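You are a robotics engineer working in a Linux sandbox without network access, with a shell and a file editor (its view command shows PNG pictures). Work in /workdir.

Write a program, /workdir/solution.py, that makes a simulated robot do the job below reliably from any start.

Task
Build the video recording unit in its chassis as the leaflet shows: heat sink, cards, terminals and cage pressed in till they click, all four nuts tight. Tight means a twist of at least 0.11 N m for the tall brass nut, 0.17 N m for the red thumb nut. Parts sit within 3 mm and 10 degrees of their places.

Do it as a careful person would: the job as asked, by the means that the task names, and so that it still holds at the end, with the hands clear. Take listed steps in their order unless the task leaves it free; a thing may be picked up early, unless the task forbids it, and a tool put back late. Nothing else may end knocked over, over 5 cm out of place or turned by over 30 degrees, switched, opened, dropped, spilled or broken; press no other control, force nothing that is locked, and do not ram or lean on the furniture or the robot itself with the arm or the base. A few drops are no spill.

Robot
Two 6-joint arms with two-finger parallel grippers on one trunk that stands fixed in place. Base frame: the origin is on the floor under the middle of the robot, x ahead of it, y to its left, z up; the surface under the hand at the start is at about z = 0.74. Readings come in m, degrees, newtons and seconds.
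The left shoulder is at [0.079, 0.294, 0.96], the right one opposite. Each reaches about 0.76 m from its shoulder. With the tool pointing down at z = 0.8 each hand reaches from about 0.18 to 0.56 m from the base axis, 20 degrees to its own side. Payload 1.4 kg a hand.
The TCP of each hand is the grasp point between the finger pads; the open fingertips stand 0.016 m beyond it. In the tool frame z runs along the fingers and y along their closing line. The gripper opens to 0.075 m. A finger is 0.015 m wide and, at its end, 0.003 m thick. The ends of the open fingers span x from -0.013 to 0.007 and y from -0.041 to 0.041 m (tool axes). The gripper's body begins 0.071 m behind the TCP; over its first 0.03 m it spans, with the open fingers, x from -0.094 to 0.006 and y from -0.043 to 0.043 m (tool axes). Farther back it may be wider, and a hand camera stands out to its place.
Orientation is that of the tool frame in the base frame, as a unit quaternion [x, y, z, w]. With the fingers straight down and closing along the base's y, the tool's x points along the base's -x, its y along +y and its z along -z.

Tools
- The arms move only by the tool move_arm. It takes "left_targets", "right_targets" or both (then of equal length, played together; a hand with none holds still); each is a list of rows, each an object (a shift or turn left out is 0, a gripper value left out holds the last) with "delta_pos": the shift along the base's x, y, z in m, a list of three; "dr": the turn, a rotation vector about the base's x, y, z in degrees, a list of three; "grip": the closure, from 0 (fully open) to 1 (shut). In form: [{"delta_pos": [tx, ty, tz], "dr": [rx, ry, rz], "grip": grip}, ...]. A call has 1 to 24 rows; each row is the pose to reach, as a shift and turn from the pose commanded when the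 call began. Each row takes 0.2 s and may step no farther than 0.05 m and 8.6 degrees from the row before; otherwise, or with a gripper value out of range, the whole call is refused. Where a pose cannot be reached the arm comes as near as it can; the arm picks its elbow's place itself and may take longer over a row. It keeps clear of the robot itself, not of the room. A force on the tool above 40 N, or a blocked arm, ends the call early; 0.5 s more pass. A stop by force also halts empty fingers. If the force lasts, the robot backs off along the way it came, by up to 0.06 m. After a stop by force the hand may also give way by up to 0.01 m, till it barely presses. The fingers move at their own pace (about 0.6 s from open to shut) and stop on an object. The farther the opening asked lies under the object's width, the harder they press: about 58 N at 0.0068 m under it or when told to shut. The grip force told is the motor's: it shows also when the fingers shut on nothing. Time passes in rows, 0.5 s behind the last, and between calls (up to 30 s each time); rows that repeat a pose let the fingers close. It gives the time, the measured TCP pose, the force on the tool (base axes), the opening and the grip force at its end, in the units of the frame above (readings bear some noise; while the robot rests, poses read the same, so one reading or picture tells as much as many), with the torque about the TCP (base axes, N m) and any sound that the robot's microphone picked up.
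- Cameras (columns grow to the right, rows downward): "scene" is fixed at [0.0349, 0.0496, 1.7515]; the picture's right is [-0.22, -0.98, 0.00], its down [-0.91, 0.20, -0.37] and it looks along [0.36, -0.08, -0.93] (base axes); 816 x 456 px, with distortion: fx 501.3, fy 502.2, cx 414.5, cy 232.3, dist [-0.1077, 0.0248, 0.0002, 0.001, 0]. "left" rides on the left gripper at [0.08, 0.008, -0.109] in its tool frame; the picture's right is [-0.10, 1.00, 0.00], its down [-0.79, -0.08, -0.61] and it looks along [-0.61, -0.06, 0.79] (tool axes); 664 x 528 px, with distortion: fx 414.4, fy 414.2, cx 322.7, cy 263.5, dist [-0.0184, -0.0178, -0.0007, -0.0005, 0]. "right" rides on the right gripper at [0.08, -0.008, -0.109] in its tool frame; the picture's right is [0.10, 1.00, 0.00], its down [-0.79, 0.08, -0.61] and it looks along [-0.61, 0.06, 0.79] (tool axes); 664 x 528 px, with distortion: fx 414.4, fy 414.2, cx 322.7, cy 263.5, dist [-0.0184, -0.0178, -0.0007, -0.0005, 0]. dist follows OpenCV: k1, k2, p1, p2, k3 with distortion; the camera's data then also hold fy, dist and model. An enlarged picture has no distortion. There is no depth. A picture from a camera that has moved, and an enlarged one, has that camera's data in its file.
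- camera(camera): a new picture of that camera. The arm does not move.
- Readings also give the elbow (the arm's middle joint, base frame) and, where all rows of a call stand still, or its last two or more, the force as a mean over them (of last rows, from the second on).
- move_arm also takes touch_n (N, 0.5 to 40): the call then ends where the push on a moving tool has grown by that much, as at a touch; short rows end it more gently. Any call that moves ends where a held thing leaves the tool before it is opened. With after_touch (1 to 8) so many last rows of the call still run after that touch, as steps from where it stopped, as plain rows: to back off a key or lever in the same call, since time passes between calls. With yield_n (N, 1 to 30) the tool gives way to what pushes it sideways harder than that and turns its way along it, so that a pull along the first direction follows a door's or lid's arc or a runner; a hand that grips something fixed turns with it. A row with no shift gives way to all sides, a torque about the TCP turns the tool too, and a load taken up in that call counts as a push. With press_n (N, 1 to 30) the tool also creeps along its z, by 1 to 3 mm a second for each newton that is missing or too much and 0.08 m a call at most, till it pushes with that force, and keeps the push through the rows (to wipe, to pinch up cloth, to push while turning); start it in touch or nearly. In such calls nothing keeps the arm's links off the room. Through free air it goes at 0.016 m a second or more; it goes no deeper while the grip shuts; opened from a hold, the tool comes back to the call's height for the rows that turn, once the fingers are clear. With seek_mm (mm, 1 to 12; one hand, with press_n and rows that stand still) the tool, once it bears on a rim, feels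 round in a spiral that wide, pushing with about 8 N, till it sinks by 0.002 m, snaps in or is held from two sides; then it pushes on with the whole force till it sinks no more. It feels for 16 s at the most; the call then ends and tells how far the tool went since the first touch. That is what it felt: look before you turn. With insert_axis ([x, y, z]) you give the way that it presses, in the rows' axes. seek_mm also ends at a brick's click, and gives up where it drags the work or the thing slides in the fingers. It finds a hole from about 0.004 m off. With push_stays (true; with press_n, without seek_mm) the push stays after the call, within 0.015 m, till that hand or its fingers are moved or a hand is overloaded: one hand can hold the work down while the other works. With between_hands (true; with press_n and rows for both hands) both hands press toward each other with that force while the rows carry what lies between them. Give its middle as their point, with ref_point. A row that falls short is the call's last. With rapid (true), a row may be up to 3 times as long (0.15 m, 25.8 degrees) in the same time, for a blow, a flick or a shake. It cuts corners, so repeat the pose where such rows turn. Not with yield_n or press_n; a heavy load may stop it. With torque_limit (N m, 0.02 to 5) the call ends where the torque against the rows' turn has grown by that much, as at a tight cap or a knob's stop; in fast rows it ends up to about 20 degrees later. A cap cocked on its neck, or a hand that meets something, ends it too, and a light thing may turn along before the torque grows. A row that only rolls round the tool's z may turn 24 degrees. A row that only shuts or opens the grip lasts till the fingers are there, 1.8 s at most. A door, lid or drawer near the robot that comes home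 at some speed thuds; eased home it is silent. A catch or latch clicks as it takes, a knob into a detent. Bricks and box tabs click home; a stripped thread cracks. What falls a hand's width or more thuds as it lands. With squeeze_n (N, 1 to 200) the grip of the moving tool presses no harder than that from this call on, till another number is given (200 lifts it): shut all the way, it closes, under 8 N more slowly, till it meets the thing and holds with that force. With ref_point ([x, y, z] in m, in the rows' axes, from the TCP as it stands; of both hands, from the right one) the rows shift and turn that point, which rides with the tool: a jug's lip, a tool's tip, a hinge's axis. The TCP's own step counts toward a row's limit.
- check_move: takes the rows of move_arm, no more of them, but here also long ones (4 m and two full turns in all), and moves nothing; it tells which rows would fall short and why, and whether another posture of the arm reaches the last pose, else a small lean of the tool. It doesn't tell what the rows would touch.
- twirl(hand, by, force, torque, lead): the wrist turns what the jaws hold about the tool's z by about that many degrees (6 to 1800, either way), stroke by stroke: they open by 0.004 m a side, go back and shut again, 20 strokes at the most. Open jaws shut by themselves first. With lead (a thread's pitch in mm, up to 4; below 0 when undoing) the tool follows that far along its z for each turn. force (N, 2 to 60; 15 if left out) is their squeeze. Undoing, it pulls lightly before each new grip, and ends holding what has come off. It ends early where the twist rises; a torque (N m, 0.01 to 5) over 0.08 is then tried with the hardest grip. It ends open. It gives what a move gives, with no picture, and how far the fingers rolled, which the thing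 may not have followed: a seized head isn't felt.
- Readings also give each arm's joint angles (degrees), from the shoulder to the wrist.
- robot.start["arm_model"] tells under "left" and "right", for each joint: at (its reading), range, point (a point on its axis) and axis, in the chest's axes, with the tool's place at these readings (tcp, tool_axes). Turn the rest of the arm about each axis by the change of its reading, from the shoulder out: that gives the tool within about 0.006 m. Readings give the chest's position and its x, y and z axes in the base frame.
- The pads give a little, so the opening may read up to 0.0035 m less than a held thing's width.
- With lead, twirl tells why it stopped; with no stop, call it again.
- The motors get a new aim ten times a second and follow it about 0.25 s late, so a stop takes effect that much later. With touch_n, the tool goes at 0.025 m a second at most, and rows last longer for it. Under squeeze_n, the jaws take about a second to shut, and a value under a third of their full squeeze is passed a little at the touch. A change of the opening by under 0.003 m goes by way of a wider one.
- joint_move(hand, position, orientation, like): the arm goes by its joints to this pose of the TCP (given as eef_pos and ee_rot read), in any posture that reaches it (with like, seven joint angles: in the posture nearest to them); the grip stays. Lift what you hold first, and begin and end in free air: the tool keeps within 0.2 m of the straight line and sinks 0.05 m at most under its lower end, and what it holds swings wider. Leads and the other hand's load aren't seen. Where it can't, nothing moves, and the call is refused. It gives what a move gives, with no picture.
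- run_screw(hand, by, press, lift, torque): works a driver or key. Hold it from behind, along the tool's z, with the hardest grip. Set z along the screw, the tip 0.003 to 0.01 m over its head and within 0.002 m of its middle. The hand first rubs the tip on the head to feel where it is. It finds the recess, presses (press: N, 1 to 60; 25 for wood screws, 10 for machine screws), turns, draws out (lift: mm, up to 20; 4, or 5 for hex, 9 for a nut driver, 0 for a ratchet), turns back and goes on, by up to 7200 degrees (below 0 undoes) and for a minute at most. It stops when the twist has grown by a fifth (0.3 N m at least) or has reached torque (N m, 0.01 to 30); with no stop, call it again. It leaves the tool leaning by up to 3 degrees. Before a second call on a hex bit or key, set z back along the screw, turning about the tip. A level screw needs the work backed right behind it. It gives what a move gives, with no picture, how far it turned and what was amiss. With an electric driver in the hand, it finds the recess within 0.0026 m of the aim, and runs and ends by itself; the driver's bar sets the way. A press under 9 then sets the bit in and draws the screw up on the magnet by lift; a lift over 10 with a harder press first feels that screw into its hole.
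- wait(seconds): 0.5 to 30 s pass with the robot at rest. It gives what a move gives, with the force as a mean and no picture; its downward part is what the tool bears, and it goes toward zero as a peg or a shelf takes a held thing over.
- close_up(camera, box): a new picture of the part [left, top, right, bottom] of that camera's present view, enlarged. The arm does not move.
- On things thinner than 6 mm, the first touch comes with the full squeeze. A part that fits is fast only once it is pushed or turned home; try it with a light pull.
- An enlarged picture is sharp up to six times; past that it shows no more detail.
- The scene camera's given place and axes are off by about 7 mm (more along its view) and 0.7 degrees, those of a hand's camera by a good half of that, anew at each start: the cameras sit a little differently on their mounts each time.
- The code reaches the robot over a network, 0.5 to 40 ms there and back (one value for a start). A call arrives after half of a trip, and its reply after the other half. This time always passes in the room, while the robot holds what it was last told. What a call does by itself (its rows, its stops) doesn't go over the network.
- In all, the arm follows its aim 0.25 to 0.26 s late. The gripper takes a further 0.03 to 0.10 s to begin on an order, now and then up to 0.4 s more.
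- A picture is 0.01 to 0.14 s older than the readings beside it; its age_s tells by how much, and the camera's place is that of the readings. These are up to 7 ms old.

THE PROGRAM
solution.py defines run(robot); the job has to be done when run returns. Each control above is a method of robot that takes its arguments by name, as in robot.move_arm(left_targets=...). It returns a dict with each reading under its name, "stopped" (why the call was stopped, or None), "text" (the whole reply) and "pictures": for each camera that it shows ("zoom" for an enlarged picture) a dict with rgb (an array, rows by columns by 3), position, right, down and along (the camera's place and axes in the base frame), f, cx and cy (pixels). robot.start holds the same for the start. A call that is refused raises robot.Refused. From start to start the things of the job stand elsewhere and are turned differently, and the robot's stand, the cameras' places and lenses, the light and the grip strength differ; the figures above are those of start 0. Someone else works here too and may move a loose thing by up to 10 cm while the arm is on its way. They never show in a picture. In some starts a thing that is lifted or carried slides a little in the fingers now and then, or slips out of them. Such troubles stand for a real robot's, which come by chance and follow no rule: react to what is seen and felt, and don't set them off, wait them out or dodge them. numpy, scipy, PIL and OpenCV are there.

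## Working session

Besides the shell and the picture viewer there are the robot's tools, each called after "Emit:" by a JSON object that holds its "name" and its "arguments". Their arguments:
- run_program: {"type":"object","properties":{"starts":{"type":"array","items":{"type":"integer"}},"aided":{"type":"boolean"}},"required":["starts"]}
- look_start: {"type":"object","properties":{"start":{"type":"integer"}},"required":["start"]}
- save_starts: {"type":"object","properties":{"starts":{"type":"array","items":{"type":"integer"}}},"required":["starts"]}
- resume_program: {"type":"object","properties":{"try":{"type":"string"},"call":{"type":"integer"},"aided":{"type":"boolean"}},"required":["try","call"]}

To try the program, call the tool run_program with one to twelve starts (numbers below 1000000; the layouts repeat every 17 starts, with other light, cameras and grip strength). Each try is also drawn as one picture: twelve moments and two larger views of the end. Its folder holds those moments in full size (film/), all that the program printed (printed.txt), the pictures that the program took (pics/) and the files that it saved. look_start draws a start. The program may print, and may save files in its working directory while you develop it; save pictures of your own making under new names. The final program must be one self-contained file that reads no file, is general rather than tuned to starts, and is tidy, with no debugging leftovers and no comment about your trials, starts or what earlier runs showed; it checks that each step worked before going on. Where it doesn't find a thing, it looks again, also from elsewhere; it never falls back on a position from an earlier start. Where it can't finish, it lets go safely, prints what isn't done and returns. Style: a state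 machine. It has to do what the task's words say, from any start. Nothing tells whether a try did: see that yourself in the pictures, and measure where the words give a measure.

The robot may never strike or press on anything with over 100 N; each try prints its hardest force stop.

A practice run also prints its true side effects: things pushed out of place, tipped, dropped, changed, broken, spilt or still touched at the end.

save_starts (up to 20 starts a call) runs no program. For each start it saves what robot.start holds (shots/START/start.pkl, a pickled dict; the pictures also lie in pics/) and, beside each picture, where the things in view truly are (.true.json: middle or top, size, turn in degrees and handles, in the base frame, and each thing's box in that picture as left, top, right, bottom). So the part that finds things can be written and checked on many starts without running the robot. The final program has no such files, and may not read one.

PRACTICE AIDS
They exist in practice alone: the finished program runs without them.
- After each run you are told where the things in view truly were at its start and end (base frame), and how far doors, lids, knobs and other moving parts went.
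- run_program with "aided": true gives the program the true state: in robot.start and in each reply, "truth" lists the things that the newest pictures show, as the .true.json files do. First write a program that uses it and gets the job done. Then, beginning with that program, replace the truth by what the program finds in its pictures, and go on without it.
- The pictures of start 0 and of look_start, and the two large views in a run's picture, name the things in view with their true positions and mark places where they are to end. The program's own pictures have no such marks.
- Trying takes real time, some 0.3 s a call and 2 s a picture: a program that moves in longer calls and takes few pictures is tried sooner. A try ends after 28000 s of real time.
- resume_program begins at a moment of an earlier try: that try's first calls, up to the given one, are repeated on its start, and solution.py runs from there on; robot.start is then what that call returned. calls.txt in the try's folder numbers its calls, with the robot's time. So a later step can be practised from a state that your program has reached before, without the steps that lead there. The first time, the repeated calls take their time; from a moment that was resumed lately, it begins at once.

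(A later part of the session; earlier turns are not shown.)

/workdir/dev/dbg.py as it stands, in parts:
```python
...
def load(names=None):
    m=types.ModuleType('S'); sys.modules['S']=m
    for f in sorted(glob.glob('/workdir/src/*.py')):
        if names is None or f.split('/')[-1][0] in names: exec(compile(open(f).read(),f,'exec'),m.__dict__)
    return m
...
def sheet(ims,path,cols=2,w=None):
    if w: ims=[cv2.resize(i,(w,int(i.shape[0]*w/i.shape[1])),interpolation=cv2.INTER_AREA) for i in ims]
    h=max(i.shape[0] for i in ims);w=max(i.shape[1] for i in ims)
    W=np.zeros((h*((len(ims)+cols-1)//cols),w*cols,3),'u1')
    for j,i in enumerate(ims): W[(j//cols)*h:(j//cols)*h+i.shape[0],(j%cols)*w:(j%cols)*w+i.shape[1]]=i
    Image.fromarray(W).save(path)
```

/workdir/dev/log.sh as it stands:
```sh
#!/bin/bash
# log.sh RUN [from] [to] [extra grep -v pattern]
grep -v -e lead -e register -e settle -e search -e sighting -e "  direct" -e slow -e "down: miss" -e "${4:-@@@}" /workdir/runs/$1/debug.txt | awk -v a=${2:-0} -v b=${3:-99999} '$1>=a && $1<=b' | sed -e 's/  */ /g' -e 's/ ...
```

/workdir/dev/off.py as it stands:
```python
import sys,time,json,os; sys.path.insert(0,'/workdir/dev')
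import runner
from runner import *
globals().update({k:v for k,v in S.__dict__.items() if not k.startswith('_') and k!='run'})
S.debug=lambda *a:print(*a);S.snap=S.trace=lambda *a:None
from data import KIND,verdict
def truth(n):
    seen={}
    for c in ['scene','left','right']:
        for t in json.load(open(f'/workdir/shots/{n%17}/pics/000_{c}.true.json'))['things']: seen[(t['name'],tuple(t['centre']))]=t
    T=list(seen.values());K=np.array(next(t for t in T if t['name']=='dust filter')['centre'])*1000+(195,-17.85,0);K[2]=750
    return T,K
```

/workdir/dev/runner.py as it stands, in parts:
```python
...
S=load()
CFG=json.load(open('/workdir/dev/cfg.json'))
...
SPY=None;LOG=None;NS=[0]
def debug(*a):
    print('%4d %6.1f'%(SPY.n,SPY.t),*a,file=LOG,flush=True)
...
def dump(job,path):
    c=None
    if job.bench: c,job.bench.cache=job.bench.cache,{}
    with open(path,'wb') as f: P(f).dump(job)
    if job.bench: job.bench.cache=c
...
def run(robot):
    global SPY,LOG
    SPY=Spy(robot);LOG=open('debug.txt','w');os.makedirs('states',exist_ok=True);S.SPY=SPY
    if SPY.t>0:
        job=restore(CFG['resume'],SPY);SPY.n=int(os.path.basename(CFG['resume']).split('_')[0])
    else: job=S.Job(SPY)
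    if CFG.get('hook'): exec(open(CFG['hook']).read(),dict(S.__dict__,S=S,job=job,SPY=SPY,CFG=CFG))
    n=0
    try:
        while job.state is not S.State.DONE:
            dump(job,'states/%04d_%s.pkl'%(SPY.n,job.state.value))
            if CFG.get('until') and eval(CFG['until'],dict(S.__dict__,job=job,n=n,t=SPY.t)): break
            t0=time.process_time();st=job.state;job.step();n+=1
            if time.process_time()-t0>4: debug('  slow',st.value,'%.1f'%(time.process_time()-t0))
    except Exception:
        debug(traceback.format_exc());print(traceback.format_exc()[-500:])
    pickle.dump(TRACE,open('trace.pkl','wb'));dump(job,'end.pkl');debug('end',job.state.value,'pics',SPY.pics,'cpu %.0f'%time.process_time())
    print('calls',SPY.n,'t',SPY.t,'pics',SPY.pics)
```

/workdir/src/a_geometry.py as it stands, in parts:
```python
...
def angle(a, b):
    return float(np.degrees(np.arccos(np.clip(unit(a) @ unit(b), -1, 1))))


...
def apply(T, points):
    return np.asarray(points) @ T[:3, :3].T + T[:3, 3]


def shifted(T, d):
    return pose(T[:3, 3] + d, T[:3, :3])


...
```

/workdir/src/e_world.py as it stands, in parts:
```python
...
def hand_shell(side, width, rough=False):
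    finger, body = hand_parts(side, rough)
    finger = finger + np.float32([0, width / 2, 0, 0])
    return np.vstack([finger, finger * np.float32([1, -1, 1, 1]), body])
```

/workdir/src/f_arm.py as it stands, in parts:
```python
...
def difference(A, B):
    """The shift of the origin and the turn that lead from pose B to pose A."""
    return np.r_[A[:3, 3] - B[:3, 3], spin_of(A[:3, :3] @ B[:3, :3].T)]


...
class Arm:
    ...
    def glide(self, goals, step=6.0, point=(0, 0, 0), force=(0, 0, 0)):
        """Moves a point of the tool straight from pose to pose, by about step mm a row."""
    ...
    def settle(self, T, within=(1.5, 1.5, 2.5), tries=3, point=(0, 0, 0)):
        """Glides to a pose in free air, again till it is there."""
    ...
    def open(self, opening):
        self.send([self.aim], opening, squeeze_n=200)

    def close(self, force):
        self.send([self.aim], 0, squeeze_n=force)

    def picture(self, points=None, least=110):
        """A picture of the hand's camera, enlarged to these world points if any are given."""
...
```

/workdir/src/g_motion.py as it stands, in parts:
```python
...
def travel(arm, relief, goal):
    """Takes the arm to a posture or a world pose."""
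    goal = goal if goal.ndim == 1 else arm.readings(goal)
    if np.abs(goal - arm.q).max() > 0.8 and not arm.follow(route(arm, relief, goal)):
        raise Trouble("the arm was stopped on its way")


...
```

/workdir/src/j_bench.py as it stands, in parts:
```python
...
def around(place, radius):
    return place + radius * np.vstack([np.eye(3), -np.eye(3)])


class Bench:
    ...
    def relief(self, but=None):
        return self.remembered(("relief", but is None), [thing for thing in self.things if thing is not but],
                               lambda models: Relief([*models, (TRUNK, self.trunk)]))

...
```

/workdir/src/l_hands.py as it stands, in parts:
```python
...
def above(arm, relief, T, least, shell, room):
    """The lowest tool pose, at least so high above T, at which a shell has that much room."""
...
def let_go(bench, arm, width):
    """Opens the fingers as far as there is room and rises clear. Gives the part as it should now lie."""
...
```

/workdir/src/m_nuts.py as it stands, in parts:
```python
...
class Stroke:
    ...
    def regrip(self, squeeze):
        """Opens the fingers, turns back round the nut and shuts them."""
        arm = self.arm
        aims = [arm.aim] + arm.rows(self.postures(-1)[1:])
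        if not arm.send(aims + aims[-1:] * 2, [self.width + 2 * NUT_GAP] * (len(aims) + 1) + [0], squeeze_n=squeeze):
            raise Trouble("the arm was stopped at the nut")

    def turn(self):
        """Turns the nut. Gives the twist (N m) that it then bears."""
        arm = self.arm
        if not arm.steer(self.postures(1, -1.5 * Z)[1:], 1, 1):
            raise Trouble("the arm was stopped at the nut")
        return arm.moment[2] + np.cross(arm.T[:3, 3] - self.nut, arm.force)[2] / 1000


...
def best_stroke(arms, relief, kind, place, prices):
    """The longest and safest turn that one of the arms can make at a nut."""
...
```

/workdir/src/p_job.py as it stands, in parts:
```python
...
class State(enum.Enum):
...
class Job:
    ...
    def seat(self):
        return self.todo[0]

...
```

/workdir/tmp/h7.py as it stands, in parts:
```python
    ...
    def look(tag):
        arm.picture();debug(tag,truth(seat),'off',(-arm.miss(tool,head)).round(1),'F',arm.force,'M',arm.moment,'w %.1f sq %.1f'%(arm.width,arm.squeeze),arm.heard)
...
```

```bash
cd /workdir; python - <<'E'
s=open('dev/runner.py').read()
s=s.replace("""    if SPY.t>0:
""","""    if SPY.t>0:
        CFG.update(CFG.get('by',{}).get(os.getcwd().split('start')[-1],{}))
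""")
open('dev/runner.py','w').write(s)
E
cat > dev/res.py <<'E'
import sys,json,glob,os
# res.py RUN CALL STATE [until] [hook]   (entries accumulate per start)
r,n,st=sys.argv[1:4]
c=dict(resume=f'/workdir/runs/{r}/states/{int(n):04d}_{st}.pkl');assert os.path.exists(c['resume'])
if len(sys.argv)>4 and sys.argv[4]: c['until']=sys.argv[4]
if len(sys.argv)>5: c['hook']='/workdir/'+sys.argv[5]
C=json.load(open('/workdir/dev/cfg.json'));by=C.get('by',{});by[r.split('start')[1]]=c
json.dump(dict(keep=0,by=by),open('/workdir/dev/cfg.json','w'))
E
cat > tmp/h8.py <<'E'
import time
def truth(place):
    T=[t for t in getattr(SPY,'last_truth',[]) if ('nut' in t['name'])]
    K=job.bench.trunk
    t=min(T,key=lambda t:np.linalg.norm(apply(K,1000*np.array(t['centre']))-place),default=None)
    return t and (t['yaw'],t['foot_top_z'])
def tighten():
    arm=job.arm;b=job.bench;seat=job.seat.place;kind=job.seat.kind
    if kind=='red nut': seat=seat+3*Z
    th=let_go(b,arm,job.move.width);t0=time.process_time()
    st=best_stroke(job.arms,b.relief(th),kind,seat+2*Z,dict(left=0,right=0));arm=st.arm;debug('stroke',arm.side,st.degrees,angle(st.tools[0][:3,2],-Z),time.process_time()-t0)
    job.use(arm);mid=st.tools[len(st.tools)//2];rel=b.relief()
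    travel(arm,rel,above(arm,rel,mid,20,hand_shell(arm.side,WIDEST),4));b.look(arm,around(seat,40))
    arm.opening=st.width+6;arm.settle(shifted(mid,14*Z));arm.glide([mid,*st.tools[len(st.tools)//2::-1]])
    arm.close(10);tight=0;total=0;last=None
    for k in range(70):
        m=st.turn();off=difference(arm.T,st.tools[-1]);total+=st.degrees;tr=''
        if total>900 or k%4==0:
            arm.picture();tr=truth(seat)
            if tr and last and last[0]==k-1 and (last[1]-tr[0]+90)%360-90<0.5*st.degrees or tight: tight+=1
            last=tr and (k,tr[0])
        debug(k,total,'twist %.2f'%m,'off',off.round(1),'F',arm.force,'w %.1f sq %.1f'%(arm.width,arm.squeeze),arm.heard,tr)
        if 'crack' in arm.heard or tight>13: break
        st.regrip((10,10,10,7,15,15,20,20,25,30,30,40,50,58)[tight])
    arm.open(st.width+6)
    return State.DONE
S.Job.tighten=lambda self:tighten()
E
echo '{"keep":0}' > dev/cfg.json; python dev/res.py 019_start6 106 tighten "" tmp/h8.py; python dev/res.py 019_start15 97 tighten "" tmp/h8.py; cat dev/cfg.json; cat solution.py; bash dev/log.sh 019_start15 60 110
```

```text
{"keep": 0, "by": {"6": {"resume": "/workdir/runs/019_start6/states/0106_tighten.pkl", "hook": "/workdir/tmp/h8.py"}, "15": {"resume": "/workdir/runs/019_start15/states/0097_tighten.pkl", "hook": "/workdir/tmp/h8.py"}}}import sys; sys.path.insert(0,'/workdir/dev')
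from runner import run
 61 89.5 at grip: miss [1.4 0.3 0.6] 0.1 force [-2.3 -0.8 -0.6]
 62 90.8 closed: width 28.2 of 26.0 squeeze 27.1 miss [-0.1 0.1 0.9]
 67 96.9 held 0.51 n732 moved [0.5 -0.8 -0.5 -1. 0.8 0.3]
 71 100.9 held 0.57 n732 moved [0.2 -0.1 -0.1 0.3 -1.2 0.]
 72 104.0 lowered [1.8 -0.7 2.5]
 73 104.7 push 3: off [1. 0.4 1.4] turn [-0.2 -0.6 0.2] F [3. 0.4 1.5] w 28.2 
 75 104.7 held 0.57 n731 moved [-0.2 -0. 0.2 -0.1 0. 0.1]
 75 104.7 seen at [1. -0.1 0.9 -0.3 -0.7 -0.]
 82 110.8 seated 0.60 n699 off [1. -0.8 0.1 -1.5 -0.8 0.3]
 82 110.8 == red nut [53. -24.5 84.]
 82 110.8 plan 2.5 right w24 lean 27>27 onto seat [-275. -103. -3.] > [53. -24. 84.]
 85 116.2 seen 0.84 c0.87 s1.00 moved [1.8 0.4]
 88 121.1 at grip: miss [1.1 0.2 0.2] 0.1 force [0.2 -0.8 0.7]
 89 122.2 closed: width 22.7 of 24.0 squeeze 27.6 miss [1.5 1.5 0.5]
 93 127.3 held 0.90 n174 moved [-0.5 0.1 1.8 -0.3 -0.1 -0.2]
 94 129.7 lowered [0.1 -0. -1.3]
 95 130.6 push 3: off [-0.3 -0.2 -2.5] turn [0.2 0.5 -0.1] F [-9.3 -3.7 0.3] w 22.7 
 97 130.6 held 0.84 n173 moved [-0.1 -0. 0.3 -0.3 -0.1 0.2]
 97 130.6 seen at [0.8 -1. 3.5 0.3 0. 0.]
 97 130.6 ranges [[64, -4]] {'centre': [0.493, 0.004, 0.761], 'yaw': -84.0, 'tilt': 0, 'foot_top_z': [0.75, 0.772]}
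 98 132.2 stroke 0 off [0.4 0.9 0.3 0.2 -0.3 0.2] F [-2.8 -1. 2.3] M [0.03 -0.01 0.04] w 22.7 sq 27.2 
 100 132.2 held 0.84 n174 moved [0. -0. 0. -0.1 -0. 0.1]
 100 132.2 nut at [1. -0.9 3.5] tilt 0.5 {'centre': [0.493, 0.004, 0.761], 'yaw': -84.0, 'tilt': 0, 'foot_top_z': [0.75, 0.772]}
 105 144.0 stroke 1 off [1.4 0.4 -1.4 0.3 0.2 0.1] F [8.8 3.3 4.5] M [0.09 0.07 -0.01] w 22.9 sq 12.3 
 107 144.0 held 0.81 n178 moved [-1.8 -1.1 -1. 2. -0.8 2.9]
 107 144.0 nut at [1.9 -1.2 3.] tilt 0.6 {'centre': [0.493, 0.004, 0.761], 'yaw': -84.0, 'tilt': 0, 'foot_top_z': [0.75, 0.772]}
```

Emit:
{"name": "resume_program", "arguments": {"try": "019_start6", "call": 106, "aided": true}}

```text
start 6: the program ran to its end; ended at 476 s after 136 calls; force stops 0; side effects: none; picture: runs/022_start6/film.png
truly, at the start (base frame, m): main board middle [0.542, 0.217, 0.765], turned -90.0 degrees; coin cell middle [0.339, 0.065, 0.76], turned -90.0 degrees; cooling fan middle [0.268, 0.188, 0.77], turned -16.0 degrees; dust filter middle [0.315, 0.005, 0.778], turned -90.0 degrees; video disk middle [0.35, -0.17, 0.785], turned -90.0 degrees; video disk middle [0.35, -0.235, 0.785], turned -90.0 degrees; recorder lid middle [0.518, -0.238, 0.791], turned -90.0 degrees; tall brass nut middle [0.299, 0.073, 0.761], turned -145.0 degrees; tall brass nut middle [0.376, 0.042, 0.761], turned -106.0 degrees; heat sink middle [0.352, 0.289, 0.756], turned 83.0 degrees; memory card middle [0.435, 0.155, 0.764], turned -90.0 degrees; power card middle [0.245, -0.049, 0.748], turned 5.0 degrees; alarm terminal middle [0.463, 0.214, 0.759], turned 105.0 degrees; alarm terminal middle [0.235, 0.165, 0.745], turned -95.0 degrees; disk cage middle [0.35, -0.085, 0.77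], turned -90.0 degrees; red thumb nut middle [0.322, -0.363, 0.754], turned 146.0 degrees
truly, at the end (base frame, m): main board middle [0.519, 0.024, 0.767], turned -90.0 degrees; coin cell middle [0.339, 0.065, 0.76], turned -90.0 degrees; cooling fan middle [0.268, 0.188, 0.77], turned -16.0 degrees; dust filter middle [0.315, 0.005, 0.778], turned -90.0 degrees; video disk middle [0.35, -0.17, 0.785], turned -90.0 degrees; video disk middle [0.35, -0.235, 0.785], turned -90.0 degrees; recorder lid middle [0.518, -0.238, 0.791], turned -90.0 degrees; tall brass nut middle [0.539, -0.017, 0.773], turned -153.0 degrees; tall brass nut middle [0.376, 0.042, 0.761], turned -106.0 degrees; heat sink middle [0.352, 0.291, 0.755], turned 88.0 degrees; memory card middle [0.435, 0.155, 0.764], turned -90.0 degrees; power card middle [0.245, -0.049, 0.748], turned 5.0 degrees; alarm terminal middle [0.463, 0.214, 0.759], turned 105.0 degrees; alarm terminal middle [0.235, 0.165, 0.745], turned -95.0 degrees; disk cage middle [0.35, -0.085, 0.77], turned -90.0 degrees; red thumb nut middle [0.322, -0.363, 0.754], turned 146.0 degrees
calls 242 t 475.6 pics 38
```

Emit:
{"name": "resume_program", "arguments": {"try": "019_start15", "call": 97, "aided": true}}

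```text
start 15: the program ran to its end; ended at 364 s after 73 calls; force stops 0; side effects: nvr lid is still touched; picture: runs/023_start15/film.png
truly, at the start (base frame, m): main board middle [0.579, 0.114, 0.765], turned 167.0 degrees; coin cell middle [0.39, -0.035, 0.76], turned -90.0 degrees; cooling fan middle [0.465, -0.059, 0.77], turned -128.0 degrees; dust filter middle [0.365, -0.095, 0.778], turned -90.0 degrees; video disk middle [0.4, -0.27, 0.785], turned -90.0 degrees; video disk middle [0.4, -0.335, 0.785], turned -90.0 degrees; recorder lid middle [0.568, -0.338, 0.791], turned -90.0 degrees; tall brass nut middle [0.493, 0.004, 0.761], turned -84.0 degrees; tall brass nut middle [0.441, 0.09, 0.761], turned 30.0 degrees; heat sink middle [0.348, 0.053, 0.759], turned 107.0 degrees; memory card middle [0.485, 0.055, 0.764], turned -90.0 degrees; power card middle [0.423, 0.173, 0.755], turned -95.0 degrees; alarm terminal middle [0.292, 0.014, 0.749], turned 52.0 degrees; alarm terminal middle [0.288, 0.084, 0.749], turned -21.0 degrees; disk cage middle [0.4, -0.185, 0.77], turned -90.0 degrees; red thumb nut middle [0.348, -0.426, 0.757], turned 129.0 degrees
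truly, at the end (base frame, m): main board middle [0.579, 0.114, 0.765], turned 167.0 degrees; cooling fan middle [0.465, -0.059, 0.77], turned -128.0 degrees; dust filter middle [0.365, -0.095, 0.778], turned -90.0 degrees; video disk middle [0.4, -0.27, 0.785], turned -90.0 degrees; video disk middle [0.4, -0.335, 0.785], turned -90.0 degrees; recorder lid middle [0.582, -0.147, 0.823], turned -84.0 degrees; tall brass nut middle [0.493, 0.004, 0.761], turned -84.0 degrees; tall brass nut middle [0.441, 0.09, 0.761], turned 30.0 degrees; heat sink middle [0.348, 0.053, 0.759], turned 107.0 degrees; memory card middle [0.485, 0.055, 0.764], turned -90.0 degrees; power card middle [0.423, 0.173, 0.755], turned -96.0 degrees; alarm terminal middle [0.292, 0.014, 0.749], turned 52.0 degrees; alarm terminal middle [0.288, 0.084, 0.749], turned -21.0 degrees; disk cage middle [0.4, -0.185, 0.77], turned -90.0 degrees; red thumb nut middle [0.348, -0.426, 0.757], turned 129.0 degrees; red thumb nut middle [0.602, -0.203, 0.852], turned -47.0 degrees
calls 170 t 364.1 pics 19
```

```bash
cd /workdir; grep twist runs/022_start6/debug.txt | sed -e 's/  */ /g' -e 's/\[ /[/g' | cut -c1-170 | tail -36; echo; sed -e 's/  */ /g' -e 's/\[ /[/g' runs/023_start15/debug.txt | cut -c1-170 | tail -36
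```

```text
 138 238.0 9 712.5 twist 0.09 off [0.4 -1.8 -0.3 -0.5 0.2 -0.2] F [-8.1 3. 1.6] w 15.0 sq 11.1 
 140 245.3 10 783.75 twist 0.05 off [0.3 -1.2 -0.8 -0.1 0.2 -0.3] F [-1.8 1.1 1.3] w 15.1 sq 11.1 
 142 251.8 11 855.0 twist 0.02 off [-0. -1.2 -1.9 0.1 0. 0.1] F [-1.3 0.6 0.4] w 15.3 sq 9.8 
 145 258.3 12 926.25 twist 0.04 off [-0.2 -1. -2.4 0. -0.1 0.1] F [-3.3 0.1 0.4] w 15.2 sq 11.3 (79.0, [0.764, 0.786])
 148 265.1 13 997.5 twist 0.15 off [-0. -0.9 -1.5 -0.1 0.1 -0.1] F [-7.6 2.6 1.6] w 15.3 sq 9.9 (7.0, [0.764, 0.786])
 151 272.2 14 1068.75 twist 0.05 off [-0. -1.2 -0.6 0. 0. -0.1] F [-2. 0.5 1.4] w 15.3 sq 9.8 (-62.0, [0.764, 0.786])
 154 278.9 15 1140.0 twist 0.04 off [-0. -1.4 -1.2 -0. 0.1 0.2] F [-2.7 0.2 1.7] w 15.0 sq 13.2 (-132.0, [0.764, 0.786])
 157 285.6 16 1211.25 twist 0.01 off [-0.9 -2.8 -0. -0.3 -0.2 -0. ] F [4.6 -3.1 0.9] w 15.0 sq 9.9 (154.0, [0.763, 0.785])
 160 292.4 17 1282.5 twist 0.06 off [-0.1 -1.3 -0.7 0. -0.2 -0.2] F [-2.9 0.3 1.4] w 15.3 sq 12.5 (86.0, [0.763, 0.785])
 163 298.6 18 1353.75 twist 0.14 off [-0.1 -0.9 -2.1 0.1 -0.1 -0.1] F [-6.4 1.7 0.7] w 15.3 sq 12.1 (14.0, [0.763, 0.785])
 166 305.9 19 1425.0 twist 0.03 off [-0.3 -0.4 -1. -0. -0. 0.3] F [-2.2 0.8 1.5] w 15.1 sq 13.7 (-58.0, [0.763, 0.785])
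 169 312.3 20 1496.25 twist 0.05 off [-0.2 -1. -1.4 -0.3 -0. -0.2] F [-5.1 1.5 0.7] w 15.2 sq 11.1 (-127.0, [0.763, 0.785])
 172 318.8 21 1567.5 twist 0.05 off [-0.3 -0.7 -0.6 0.1 0.1 0.4] F [-1.9 0.5 1.8] w 15.4 sq 11.3 (162.0, [0.763, 0.785])
 175 325.1 22 1638.75 twist 0.08 off [-0.4 -0.3 -1. -0.1 -0.2 0.2] F [-1.3 -0.2 0.2] w 15.4 sq 13.2 (91.0, [0.763, 0.785])
 178 331.8 23 1710.0 twist 0.07 off [-0.2 -0.8 -1.5 0. 0.2 -0.1] F [-3.8 0.7 1.8] w 15.4 sq 13.2 (21.0, [0.762, 0.784])
 181 338.3 24 1781.25 twist 0.05 off [-0.4 -1.4 -0.9 -0.2 -0.1 0.2] F [-6.6 3. 1.7] w 15.5 sq 13.3 (-50.0, [0.762, 0.784])
 184 346.4 25 1852.5 twist 0.05 off [-0.5 -0.1 -2.6 0.2 -0.2 0.3] F [-2.6 0.9 0. ] w 15.1 sq 9.6 (-120.0, [0.762, 0.784])
 187 352.9 26 1923.75 twist -0.04 off [-0.4 -1.5 -0.6 -0.1 -0.1 -0.1] F [3.3 -1.8 0.7] w 15.5 sq 11.0 (170.0, [0.762, 0.784])
 190 360.0 27 1995.0 twist 0.06 off [-0.4 -0.4 -1.4 0.1 -0.2 0.1] F [-2.4 0.7 1.4] w 15.6 sq 10.6 (99.0, [0.762, 0.784])
 193 366.7 28 2066.25 twist 0.03 off [-0.5 -0.4 -1.8 0.2 -0. 0.3] F [-2.5 0.4 0.8] w 15.5 sq 9.5 (29.0, [0.762, 0.784])
 196 373.1 29 2137.5 twist 0.04 off [-0.4 -0.9 -0.7 -0.2 -0.2 0.1] F [-1.5 1.1 1.9] w 15.5 sq 10.6 (-41.0, [0.762, 0.784])
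 199 380.1 30 2208.75 twist 0.03 off [-0.1 -1. -0.6 -0.3 0.1 0.1] F [-2.1 1.2 1.5] w 15.2 sq 9.8 (-99.0, [0.762, 0.784])
 202 386.9 31 2280.0 twist 0.04 off [-0.9 0.7 -2.5 0.4 0.3 0.3] F [-2.1 0.4 1.2] w 15.5 sq 7.4 (-100.0, [0.762, 0.784])
 205 393.4 32 2351.25 twist 0.06 off [-0.3 -0.8 -0.7 -0. 0.1 0.2] F [-2.8 0.5 2.3] w 15.3 sq 12.6 (-108.0, [0.762, 0.784])
 208 400.1 33 2422.5 twist 0.06 off [-0.5 -1.2 -0.5 0. -0.2 0.3] F [-0.3 -0.4 1.1] w 15.5 sq 11.1 (-109.0, [0.762, 0.784])
 211 407.3 34 2493.75 twist 0.12 off [-0.6 0.3 -1. 0.1 -0. 0.1] F [-7.8 3.2 1.8] w 15.6 sq 7.3 (-109.0, [0.762, 0.784])
 214 414.6 35 2565.0 twist 0.09 off [0.4 -3.4 -2.4 -0.2 -0.2 0.2] F [-2.7 -0.3 1.1] w 15.1 sq 15.1 (-113.0, [0.762, 0.784])
 217 421.1 36 2636.25 twist 0.09 off [0.2 -2.5 -1.3 -0.2 -0.1 0. ] F [-7.4 2.8 1.4] w 15.3 sq 11.3 (-113.0, [0.762, 0.784])
 220 428.5 37 2707.5 twist 0.08 off [-0.3 -0.4 -0.4 -0.3 0.4 0.6] F [-1.5 0.3 0.5] w 14.7 sq 18.8 (-116.0, [0.762, 0.784])
 223 435.1 38 2778.75 twist 0.10 off [-0.4 -0.8 -0.8 -0.1 0.3 0.1] F [-3.5 -0.1 1.3] w 14.7 sq 19.3 (-117.0, [0.762, 0.784])
 226 441.4 39 2850.0 twist 0.16 off [-0.6 -0.3 -0.8 -0.3 0.3 0.5] F [-4.4 0.9 2.5] w 14.8 sq 24.3 (-119.0, [0.762, 0.784])
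 229 448.0 40 2921.25 twist 0.05 off [-0.1 -0.9 -0.4 -0.1 0.5 0.3] F [0.5 -1.1 2. ] w 14.7 sq 30.3 (-120.0, [0.762, 0.784])
 232 454.7 41 2992.5 twist 0.21 off [-1.3 -0.5 -0.6 0. 0.4 0.3] F [-8.4 3.7 2.9] w 14.9 sq 29.7 (-123.0, [0.762, 0.784])
 235 461.9 42 3063.75 twist 0.06 off [-0.3 -1.2 -0.8 -0.2 0.5 0.3] F [-2.1 0.8 0.6] w 14.8 sq 32.5 (-125.0, [0.762, 0.784])
 238 468.3 43 3135.0 twist 0.27 off [-1.4 1.4 -0.2 0.2 0.6 1.1] F [-7.3 2.2 2.7] w 14.4 sq 51.5 (-152.0, [0.762, 0.784])
 241 474.7 44 3206.25 twist 0.35 off [-0.7 -0.4 -1. 0.2 0.5 0.9] F [-7.7 2.7 1.8] w 14.6 sq 52.0 (-153.0, [0.762, 0.784])

 100 135.6 settle [-1. -1.3 -1.3] 0.1
 101 136.9 stroke right 105.0 48.00000000000002 1.5610676810000002
 104 140.4 register 0.80 n577 shift 1.3 miss [-13.1 24.4 -13. 2.5 0.5 -3.7] ODD
 105 143.8 settle [-0.3 0.1 -1.6] 0.6
 109 154.2 0 105.0 twist 0.14 off [-2.5 2.4 -2.9 0.7 0.5 0.4] F [-4.9 -3.6 -0.2] w 0.0 sq 0.1 (-55.0, [0.842, 0.874])
 111 163.7 1 210.0 twist 0.05 off [-4.5 -1.1 -3.5 -0.4 1.1 0.1] F [-2.1 -1.9 0.7] w 0.0 sq 0.0 
 113 173.4 2 315.0 twist 0.06 off [-4.4 -1.8 -3.7 -0.5 1.1 0.3] F [-3. -1.1 2.3] w 0.0 sq 11.8 
 115 183.2 3 420.0 twist 0.08 off [-4.8 -1.2 -3.4 -0.3 1.3 0.2] F [-5.6 -2.7 1.4] w 0.0 sq 0.0 
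 118 193.1 4 525.0 twist 0.06 off [-4.7 -1.7 -3. -0.2 1.2 0.2] F [-3.7 -1.3 1.5] w 0.0 sq 0.0 (-24.0, [0.848, 0.865])
 120 202.6 5 630.0 twist 0.02 off [-4.3 -1.9 -2.7 -0.1 1.2 0.4] F [-2.7 -1.1 1.2] w 0.0 sq 0.0 
 122 212.1 6 735.0 twist 0.04 off [-4.2 -2. -3.1 -0.3 0.9 0.2] F [-3. -1.8 1.5] w 0.0 sq 0.1 
 124 221.8 7 840.0 twist 0.06 off [-4.7 -1.9 -3.1 -0.5 1.2 -0.1] F [-2.8 -1.7 1.6] w 0.1 sq 0.0 
 127 231.3 8 945.0 twist 0.03 off [-4.7 -1.6 -2.9 -0.2 1.2 0.2] F [-1. 0.5 2.4] w 0.4 sq 0.0 (-35.0, [0.848, 0.865])
 130 240.8 9 1050.0 twist 0.03 off [-4.1 -1.4 -3.3 -0.5 1.2 0. ] F [-2.9 -0.8 1.9] w 0.0 sq 44.1 (-39.0, [0.847, 0.864])
 133 250.4 10 1155.0 twist 0.02 off [-4.6 -2.8 -3.1 -0.2 1. 0.2] F [0.2 1.2 0.8] w 0.1 sq 0.0 (-39.0, [0.847, 0.864])
 136 260.3 11 1260.0 twist 0.00 off [-4. -2.4 -3.4 -0.3 1.1 0. ] F [-3.5 -0.9 1.1] w 0.0 sq 44.0 (-41.0, [0.847, 0.864])
 139 270.0 12 1365.0 twist 0.04 off [-4.3 -1.8 -3.6 -0.7 1.1 0.4] F [-2.5 -1.4 1.4] w 0.0 sq 12.5 (-41.0, [0.847, 0.864])
 142 279.6 13 1470.0 twist 0.07 off [-4. -1.4 -3.2 -0.1 1. 0.5] F [-1.7 -1.9 1.7] w 0.7 sq 0.1 (-41.0, [0.847, 0.864])
 145 289.3 14 1575.0 twist 0.07 off [-4.6 -1.8 -3.4 -0.4 1.1 0.3] F [-1.8 -1.4 1.5] w 0.0 sq 0.1 (-42.0, [0.847, 0.864])
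 148 299.0 15 1680.0 twist 0.04 off [-4.8 -1.1 -3.8 -0.3 0.9 0.2] F [-3.2 -1.6 1.1] w 0.0 sq 0.0 (-38.0, [0.847, 0.863])
 151 308.7 16 1785.0 twist 0.07 off [-4.1 -1.3 -2.7 -0.3 1.1 0.2] F [4.4 1.7 1.1] w 0.0 sq 0.0 (-39.0, [0.847, 0.864])
 154 318.4 17 1890.0 twist 0.04 off [-4.8 -1.7 -3.6 -0.3 0.9 0.3] F [-3.2 -0.6 1.8] w 0.0 sq 32.2 (-43.0, [0.847, 0.863])
 157 327.5 18 1995.0 twist 0.03 off [-4.3 -2. -3.4 -0.2 1.1 0.5] F [-2. -1.5 1.5] w 0.0 sq 33.7 (-44.0, [0.847, 0.864])
 160 336.7 19 2100.0 twist -0.04 off [-4.1 -2.8 -2.8 -0.3 1.2 0. ] F [5.4 2.8 1.2] w 0.0 sq 11.6 (-44.0, [0.847, 0.863])
 163 346.0 20 2205.0 twist 0.04 off [-4.2 -1.2 -3.8 -0.3 1.3 -0. ] F [-2. -1.1 1.1] w 0.0 sq 32.5 (-45.0, [0.846, 0.863])
 166 354.7 21 2310.0 twist 0.07 off [-4.3 -1.7 -4.2 -0.1 1. 0.2] F [-2. -1.4 1.4] w 0.0 sq 10.0 (-46.0, [0.846, 0.862])
 169 363.1 22 2415.0 twist 0.01 off [-4.2 -1.7 -4.1 -0.2 1.1 -0.1] F [-3.8 -2.2 1.1] w 0.0 sq 43.5 (-48.0, [0.846, 0.862])
 170 364.1 slow tighten 5.9
 170 364.1 end done pics 19 cpu 7
```

View /workdir/runs/023_start15/film.png

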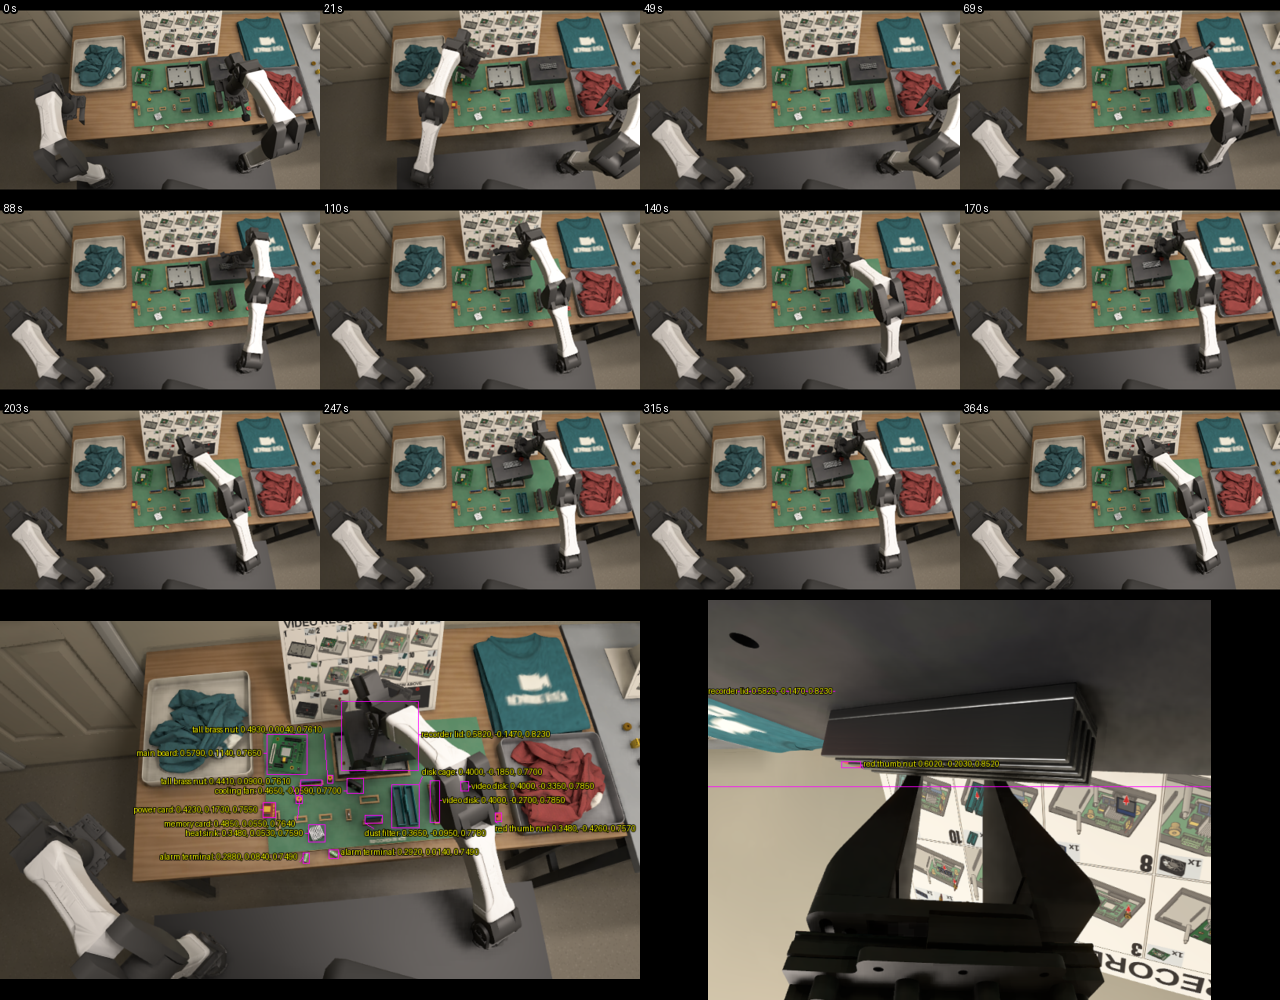

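```bash
cd /workdir; head -12 runs/023_start15/debug.txt | cut -c1-200; ls runs/023_start15/film; cat runs/023_start15/calls.txt | sed -n 55,110p | cut -c1-150; python - <<'E'
import sys;sys.path.insert(0,'dev')
from dbg import *
ims=[]
for r in ('019_start15','023_start15'):
    fs=sorted(glob.glob(f'runs/{r}/film/*'));print(fs[:14])
E
```

```text
 100  135.6    settle [-1.  -1.3 -1.3] 0.1
 101  136.9 stroke right 105.0 48.00000000000002 1.5610676810000002
 104  140.4   register 0.80 n577 shift 1.3 miss [-13.1  24.4 -13.    2.5   0.5  -3.7] ODD
 105  143.8    settle [-0.3  0.1 -1.6] 0.6
 109  154.2 0 105.0 twist 0.14 off [-2.5  2.4 -2.9  0.7  0.5  0.4] F [-4.9 -3.6 -0.2] w 0.0 sq 0.1  (-55.0, [0.842, 0.874])
 111  163.7 1 210.0 twist 0.05 off [-4.5 -1.1 -3.5 -0.4  1.1  0.1] F [-2.1 -1.9  0.7] w 0.0 sq 0.0  
 113  173.4 2 315.0 twist 0.06 off [-4.4 -1.8 -3.7 -0.5  1.1  0.3] F [-3.  -1.1  2.3] w 0.0 sq 11.8  
 115  183.2 3 420.0 twist 0.08 off [-4.8 -1.2 -3.4 -0.3  1.3  0.2] F [-5.6 -2.7  1.4] w 0.0 sq 0.0  
 118  193.1 4 525.0 twist 0.06 off [-4.7 -1.7 -3.  -0.2  1.2  0.2] F [-3.7 -1.3  1.5] w 0.0 sq 0.0  (-24.0, [0.848, 0.865])
 120  202.6 5 630.0 twist 0.02 off [-4.3 -1.9 -2.7 -0.1  1.2  0.4] F [-2.7 -1.1  1.2] w 0.0 sq 0.0  
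 122  212.1 6 735.0 twist 0.04 off [-4.2 -2.  -3.1 -0.3  0.9  0.2] F [-3.  -1.8  1.5] w 0.0 sq 0.1  
 124  221.8 7 840.0 twist 0.06 off [-4.7 -1.9 -3.1 -0.5  1.2 -0.1] F [-2.8 -1.7  1.6] w 0.1 sq 0.0  
00_0s.png
01_21s.png
02_49s.png
03_69s.png
04_88s.png
05_110s.png
06_140s.png
07_170s.png
08_203s.png
09_247s.png
10_315s.png
11_364s.png
55 84.2 s move_arm
56 84.2 s camera
57 84.3 s close_up
58 85.9 s move_arm
59 87.4 s move_arm
60 88.3 s move_arm
61 89.2 s move_arm
62 90.5 s move_arm
63 91.8 s move_arm
64 93.2 s move_arm
65 96.5 s move_arm
66 96.5 s camera
67 96.5 s close_up
68 99.7 s move_arm
69 100.6 s move_arm
70 100.6 s camera
71 100.7 s close_up
72 103.7 s move_arm
73 104.9 s move_arm
74 104.9 s camera
75 104.9 s close_up
76 106.3 s move_arm
77 108.4 s move_arm
78 109.8 s move_arm
79 111.1 s move_arm
80 112.0 s move_arm
81 112.0 s camera
82 112.1 s close_up
83 117.5 s move_arm
84 117.5 s camera
85 117.5 s close_up
86 119.9 s move_arm
87 120.8 s move_arm
88 122.3 s move_arm
89 123.4 s move_arm
90 124.7 s move_arm
91 128.6 s move_arm
92 128.6 s camera
93 128.6 s close_up
94 130.9 s move_arm
95 131.9 s move_arm
96 131.9 s camera
97 132.0 s close_up
98 132.9 s move_arm
99 134.2 s move_arm
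100 135.6 s move_arm
101 136.9 s move_arm
102 140.4 s move_arm
103 140.4 s camera
104 140.5 s close_up
105 143.8 s move_arm
106 148.1 s move_arm
107 150.5 s move_arm
108 154.2 s move_arm
109 154.2 s camera
110 160.0 s move_arm
['runs/019_start15/film/00_0s.png', 'runs/019_start15/film/01_21s.png', 'runs/019_start15/film/02_40s.png', 'runs/019_start15/film/03_64s.png', 'runs/019_start15/film/04_83s.png', 'runs/019_start15/film/05_104s.png', 'runs/019_start15/film/06_124s.png', 'runs/019_start15/film/07_146s.png', 'runs/019_start15/film/08_180s.png', 'runs/019_start15/film/09_216s.png', 'runs/019_start15/film/10_253s.png', 'runs/019_start15/film/11_292s.png']
['runs/023_start15/film/00_0s.png', 'runs/023_start15/film/01_21s.png', 'runs/023_start15/film/02_49s.png', 'runs/023_start15/film/03_69s.png', 'runs/023_start15/film/04_88s.png', 'runs/023_start15/film/05_110s.png', 'runs/023_start15/film/06_140s.png', 'runs/023_start15/film/07_170s.png', 'runs/023_start15/film/08_203s.png', 'runs/023_start15/film/09_247s.png', 'runs/023_start15/film/10_315s.png', 'runs/023_start15/film/11_364s.png']
```

```bash
cd /workdir; sed -n 55,100p runs/019_start15/calls.txt | awk '{printf "%s:%s ",$1,$2}'; python - <<'E'
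import sys;sys.path.insert(0,'dev')
from dbg import *
ims=[]
for f in ('019_start15/film/05_104s','019_start15/film/06_124s','023_start15/film/05_110s','023_start15/film/06_140s'):
    im=np.array(Image.open(f'runs/{f}.png').convert('RGB'));h,w=im.shape[:2];print(im.shape)
    ims.append(cv2.resize(im[int(.12*h):int(.55*h),int(.42*w):int(.78*w)],None,fx=1.6,fy=1.6,interpolation=cv2.INTER_CUBIC))
sheet(ims,'tmp/a.png',2)
E
```

```text
55:84.5 56:84.5 57:84.5 58:86.1 59:87.7 60:88.6 61:89.5 62:90.8 63:92.1 64:93.5 65:96.9 66:96.9 67:96.9 68:100.0 69:100.9 70:100.9 71:100.9 72:104.0 73:104.7 74:104.7 75:104.7 76:106.1 77:107.0 78:108.4 79:109.8 80:110.8 81:110.8 82:110.8 83:116.2 84:116.2 85:116.3 86:118.6 87:119.5 88:121.1 89:122.2 90:123.5 91:127.3 92:127.3 93:127.4 94:129.7 95:130.6 96:130.6 97:130.7 98:132.2 99:132.2 100:132.2 (400, 640, 3)
(400, 640, 3)
(400, 640, 3)
(400, 640, 3)
```

View /workdir/tmp/a.png

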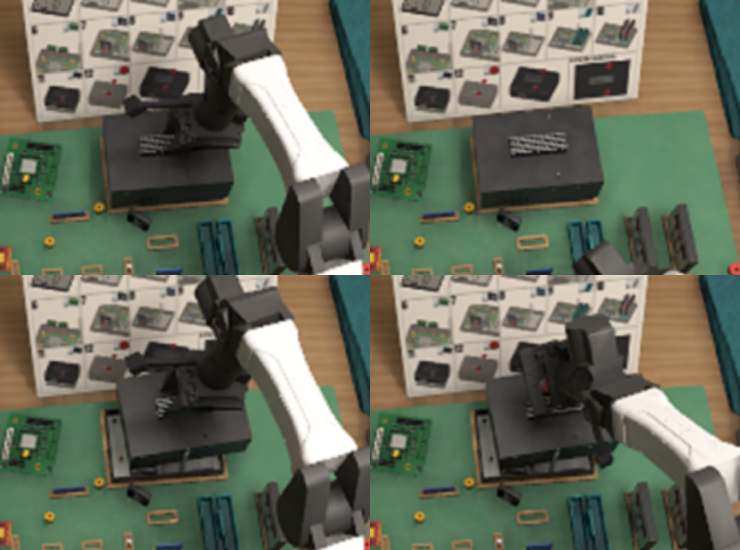

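```bash
cd /workdir
echo '{"keep":0}' > dev/cfg.json; python - <<'E'
import sys;sys.path.insert(0,'dev')
from dbg import *
for r in sorted(glob.glob('runs/019_*')):
    out=[]
    for f in sorted(glob.glob(r+'/snaps/*.pkl')):
        v=pickle.load(open(f,'rb'))
        if v['kinds'][0] in('lid',) and float(v['name'].split()[1])>0.4: out.append(f.split('/')[-1][:-4]+':'+v['name'][:9].replace(' ','_'))
    print(r,*out)
E
ls runs | grep -e ^012 -e ^019 -e ^01[3-8] | tr '\n' ' '; cat tmp/t30.py; cat dev/data.py | head -50
```

```text
runs/019_start10 0012_001:lid_0.68_
runs/019_start11 0012_001:lid_0.67_ 0090_024:lid_0.59_ 0093_025:lid_0.58_ 0101_026:held_0.42 0105_027:held_0.42 0109_028:held_0.43 0112_029:held_0.45 0117_030:held_0.44 0121_031:held_0.45 0125_032:held_0.46 0128_033:held_0.45 0132_034:held_0.48 0136_035:held_0.46 0140_036:held_0.46 0143_037:held_0.45
runs/019_start12 0029_012:lid_0.73_ 0151_037:lid_0.67_ 0154_038:lid_0.64_ 0157_039:lid_0.61_ 0160_040:lid_0.59_ 0163_041:lid_0.63_ 0175_042:lid_0.47_ 0178_043:lid_0.78_ 0181_044:lid_0.70_ 0184_045:lid_0.71_ 0186_046:lid_0.71_ 0195_047:held_0.45 0199_048:held_0.44 0203_049:held_0.48 0211_051:held_0.45 0214_052:held_0.50 0218_053:held_0.51 0221_054:held_0.50 0226_055:held_0.53 0229_056:held_0.51 0233_057:held_0.49 0236_058:held_0.45 0240_059:held_0.46 0244_060:held_0.48 0253_061:lid_0.62_ 0256_062:lid_0.58_ 0259_063:lid_0.58_ 0262_064:lid_0.59_
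runs/019_start15 0045_015:lid_0.85_ 0057_018:lid_0.72_ 0067_019:held_0.51 0071_020:held_0.57 0075_021:held_0.57 0082_022:seated_0.
runs/019_start4 0012_001:lid_0.49_ 0050_017:lid_0.80_
runs/019_start6 0030_014:lid_0.74_
runs/019_start8 0031_011:lid_0.70_
012_start0 012_start1 012_start12 012_start13 012_start14 012_start16 012_start2 012_start3 012_start5 012_start6 012_start7 012_start9 013_start5 013_start6 014_start6 015_start5 016_start6 017_start6 018_start6 019_start10 019_start11 019_start12 019_start15 019_start4 019_start6 019_start8 import sys; sys.path.insert(0,'/workdir/dev')
from off import *
S.debug=lambda *a:out.append(' '.join(map(str,a)).replace('np.float64','').replace('  ','')) if V else None
V=len(sys.argv)>2
B=pose(BOARD_AT)
STEPS=[('board',B)]+[('brass nut',pose((*s,10.6))) for s in STUDS]+[('coin cell',pose((-6,-5,10.6))),('heat sink',pose((6,39,11.5))),('power card',pose((20,77,10.6))),('memory card',pose((-28,27,10.6))),('terminal',pose((46,57,10.6))),('terminal',pose((46,25,10.6))),('fan',pose((-48,40,5))),('filter',pose((-58,40,5))),('cage',pose((0,-60,5))),('disk',pose((0,-44,7.3))),('disk',pose((0,-76,7.3))),('lid',pose((0,0,17)))]+[('red nut',pose((*p,84))) for p in POSTS]
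for n in map(int,sys.argv[1].split(',')):
    job=restore(f'runs/012_start{n}/end.pkl');b=job.bench;rng=np.random.default_rng(0);T,K=truth(n);t0=time.time()
    for t in list(b.things):
        if t.kind!='red nut' and t.kind not in KEPT_IN.values() and min(verdict(S,t.kind,t.T,x,K)[0] for x in T if KIND.get(x['name'])==t.kind)>25: b.things.remove(t)
    if n==3: b.things.append(Thing('red nut',pose((-281,-148,-10)),None))
    if n==13: b.things.append(Thing('red nut',pose((-272,-200,-10)),None))
    print('==',n,(K-(560,-13,750)).round())
    line=[]
    for kind,seat in STEPS:
        if not b.loose(kind): continue
        th=b.loose(kind)[0];out=[]
        for k in range(5):
            c,m=plan(b,job.arms,th,[seat],dict(left=0,right=0,regrasp=6),rng)
            if m is None: out.append('FAIL at %s up %s'%(th.middle.round(),th.T[2,:3]));break
            A,E=m.start@m.grip,m.end@m.grip
            out.append('%.0f%s w%d %d>%d%s'%(c,m.side[0],m.width,angle(A[:3,2],-Z),angle(E[:3,2],-Z),'' if m.onto=='seat' else ' '+m.onto[:4]))
            if m.onto=='seat': break
            th.T=m.rest
        th.T=seat;th.seated=True
        line.append(kind[:4]+'['+'; '.join(out)+']')
    print(*line,'%.0fs'%(time.time()-t0),flush=True)
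from dbg import *
import os
def views(S,run):
    L=pickle.load(open(f'{run}/log.pkl','rb'));out=[]
    for l in L:
        if 'pic' not in l: continue
        v=S.View(dict(rgb=np.array(Image.open(f"{run}/{l['pic']}")),f=l['f'],cx=l['centre'][0],cy=l['centre'][1],position=[0,0,0],right=[1,0,0],down=[0,1,0],along=[0,0,1]),l['T'])
        out.append((l,v))
    return out
KIND={'main board':'board','coin cell':'coin cell','cooling fan':'fan','dust filter':'filter','video disk':'disk','recorder lid':'lid','tall brass nut':'brass nut','heat sink':'heat sink','memory card':'memory card','power card':'power card','alarm terminal':'terminal','disk cage':'cage','red thumb nut':'red nut'}
RUNS=[r for r in sorted(glob.glob('/workdir/runs/01[01]_start*')) if os.path.exists(r+'/log.pkl')]
def verdict(S,kind,T,t,K):
    m=S.MODELS[kind];c=np.array(t['centre'])*1000-K
    d=S.apply(T,m.middle)-c;tilt=S.angle(T[:3,2],S.Z)
    dt=abs(tilt-t['tilt'])
    if kind=='fan': dt=min(abs(S.angle(T[:3,:3]@a,S.Z)-t['tilt']) for a in (S.Y,-S.Y,S.Z,-S.Z))
    if kind=='coin cell': dt=0
    dy=0
    if kind not in S.ROUND and t['tilt']<30 and tilt<30:
        dy=np.degrees(np.arctan2(T[1,0],T[0,0]))-90-t['yaw'];p=180 if kind in S.SYMMETRIES else 360
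        dy=abs((dy+p/2)%p-p/2)
    return np.linalg.norm(d),dt,dy
def vw(S,r,l): return S.View(dict(rgb=np.array(Image.open(f"{r}/{l['pic']}")),f=l['f'],cx=l['centre'][0],cy=l['centre'][1],position=[0,0,0],right=[1,0,0],down=[0,1,0],along=[0,0,1]),l['T'])
```

```bash
cd /workdir; python - <<'E'
import sys;sys.path.insert(0,'dev')
from dbg import *
ims=[]
for f in ('15/snaps/0045_015','15/snaps/0057_018','15/snaps/0075_021','15/snaps/0082_022','12/snaps/0178_043','11/snaps/0090_024'):
    ims.append(np.array(Image.open(f'runs/019_start{f}.jpg')))
sheet(ims,'tmp/a.png',3,560)
E
```

```text
(no output)
```

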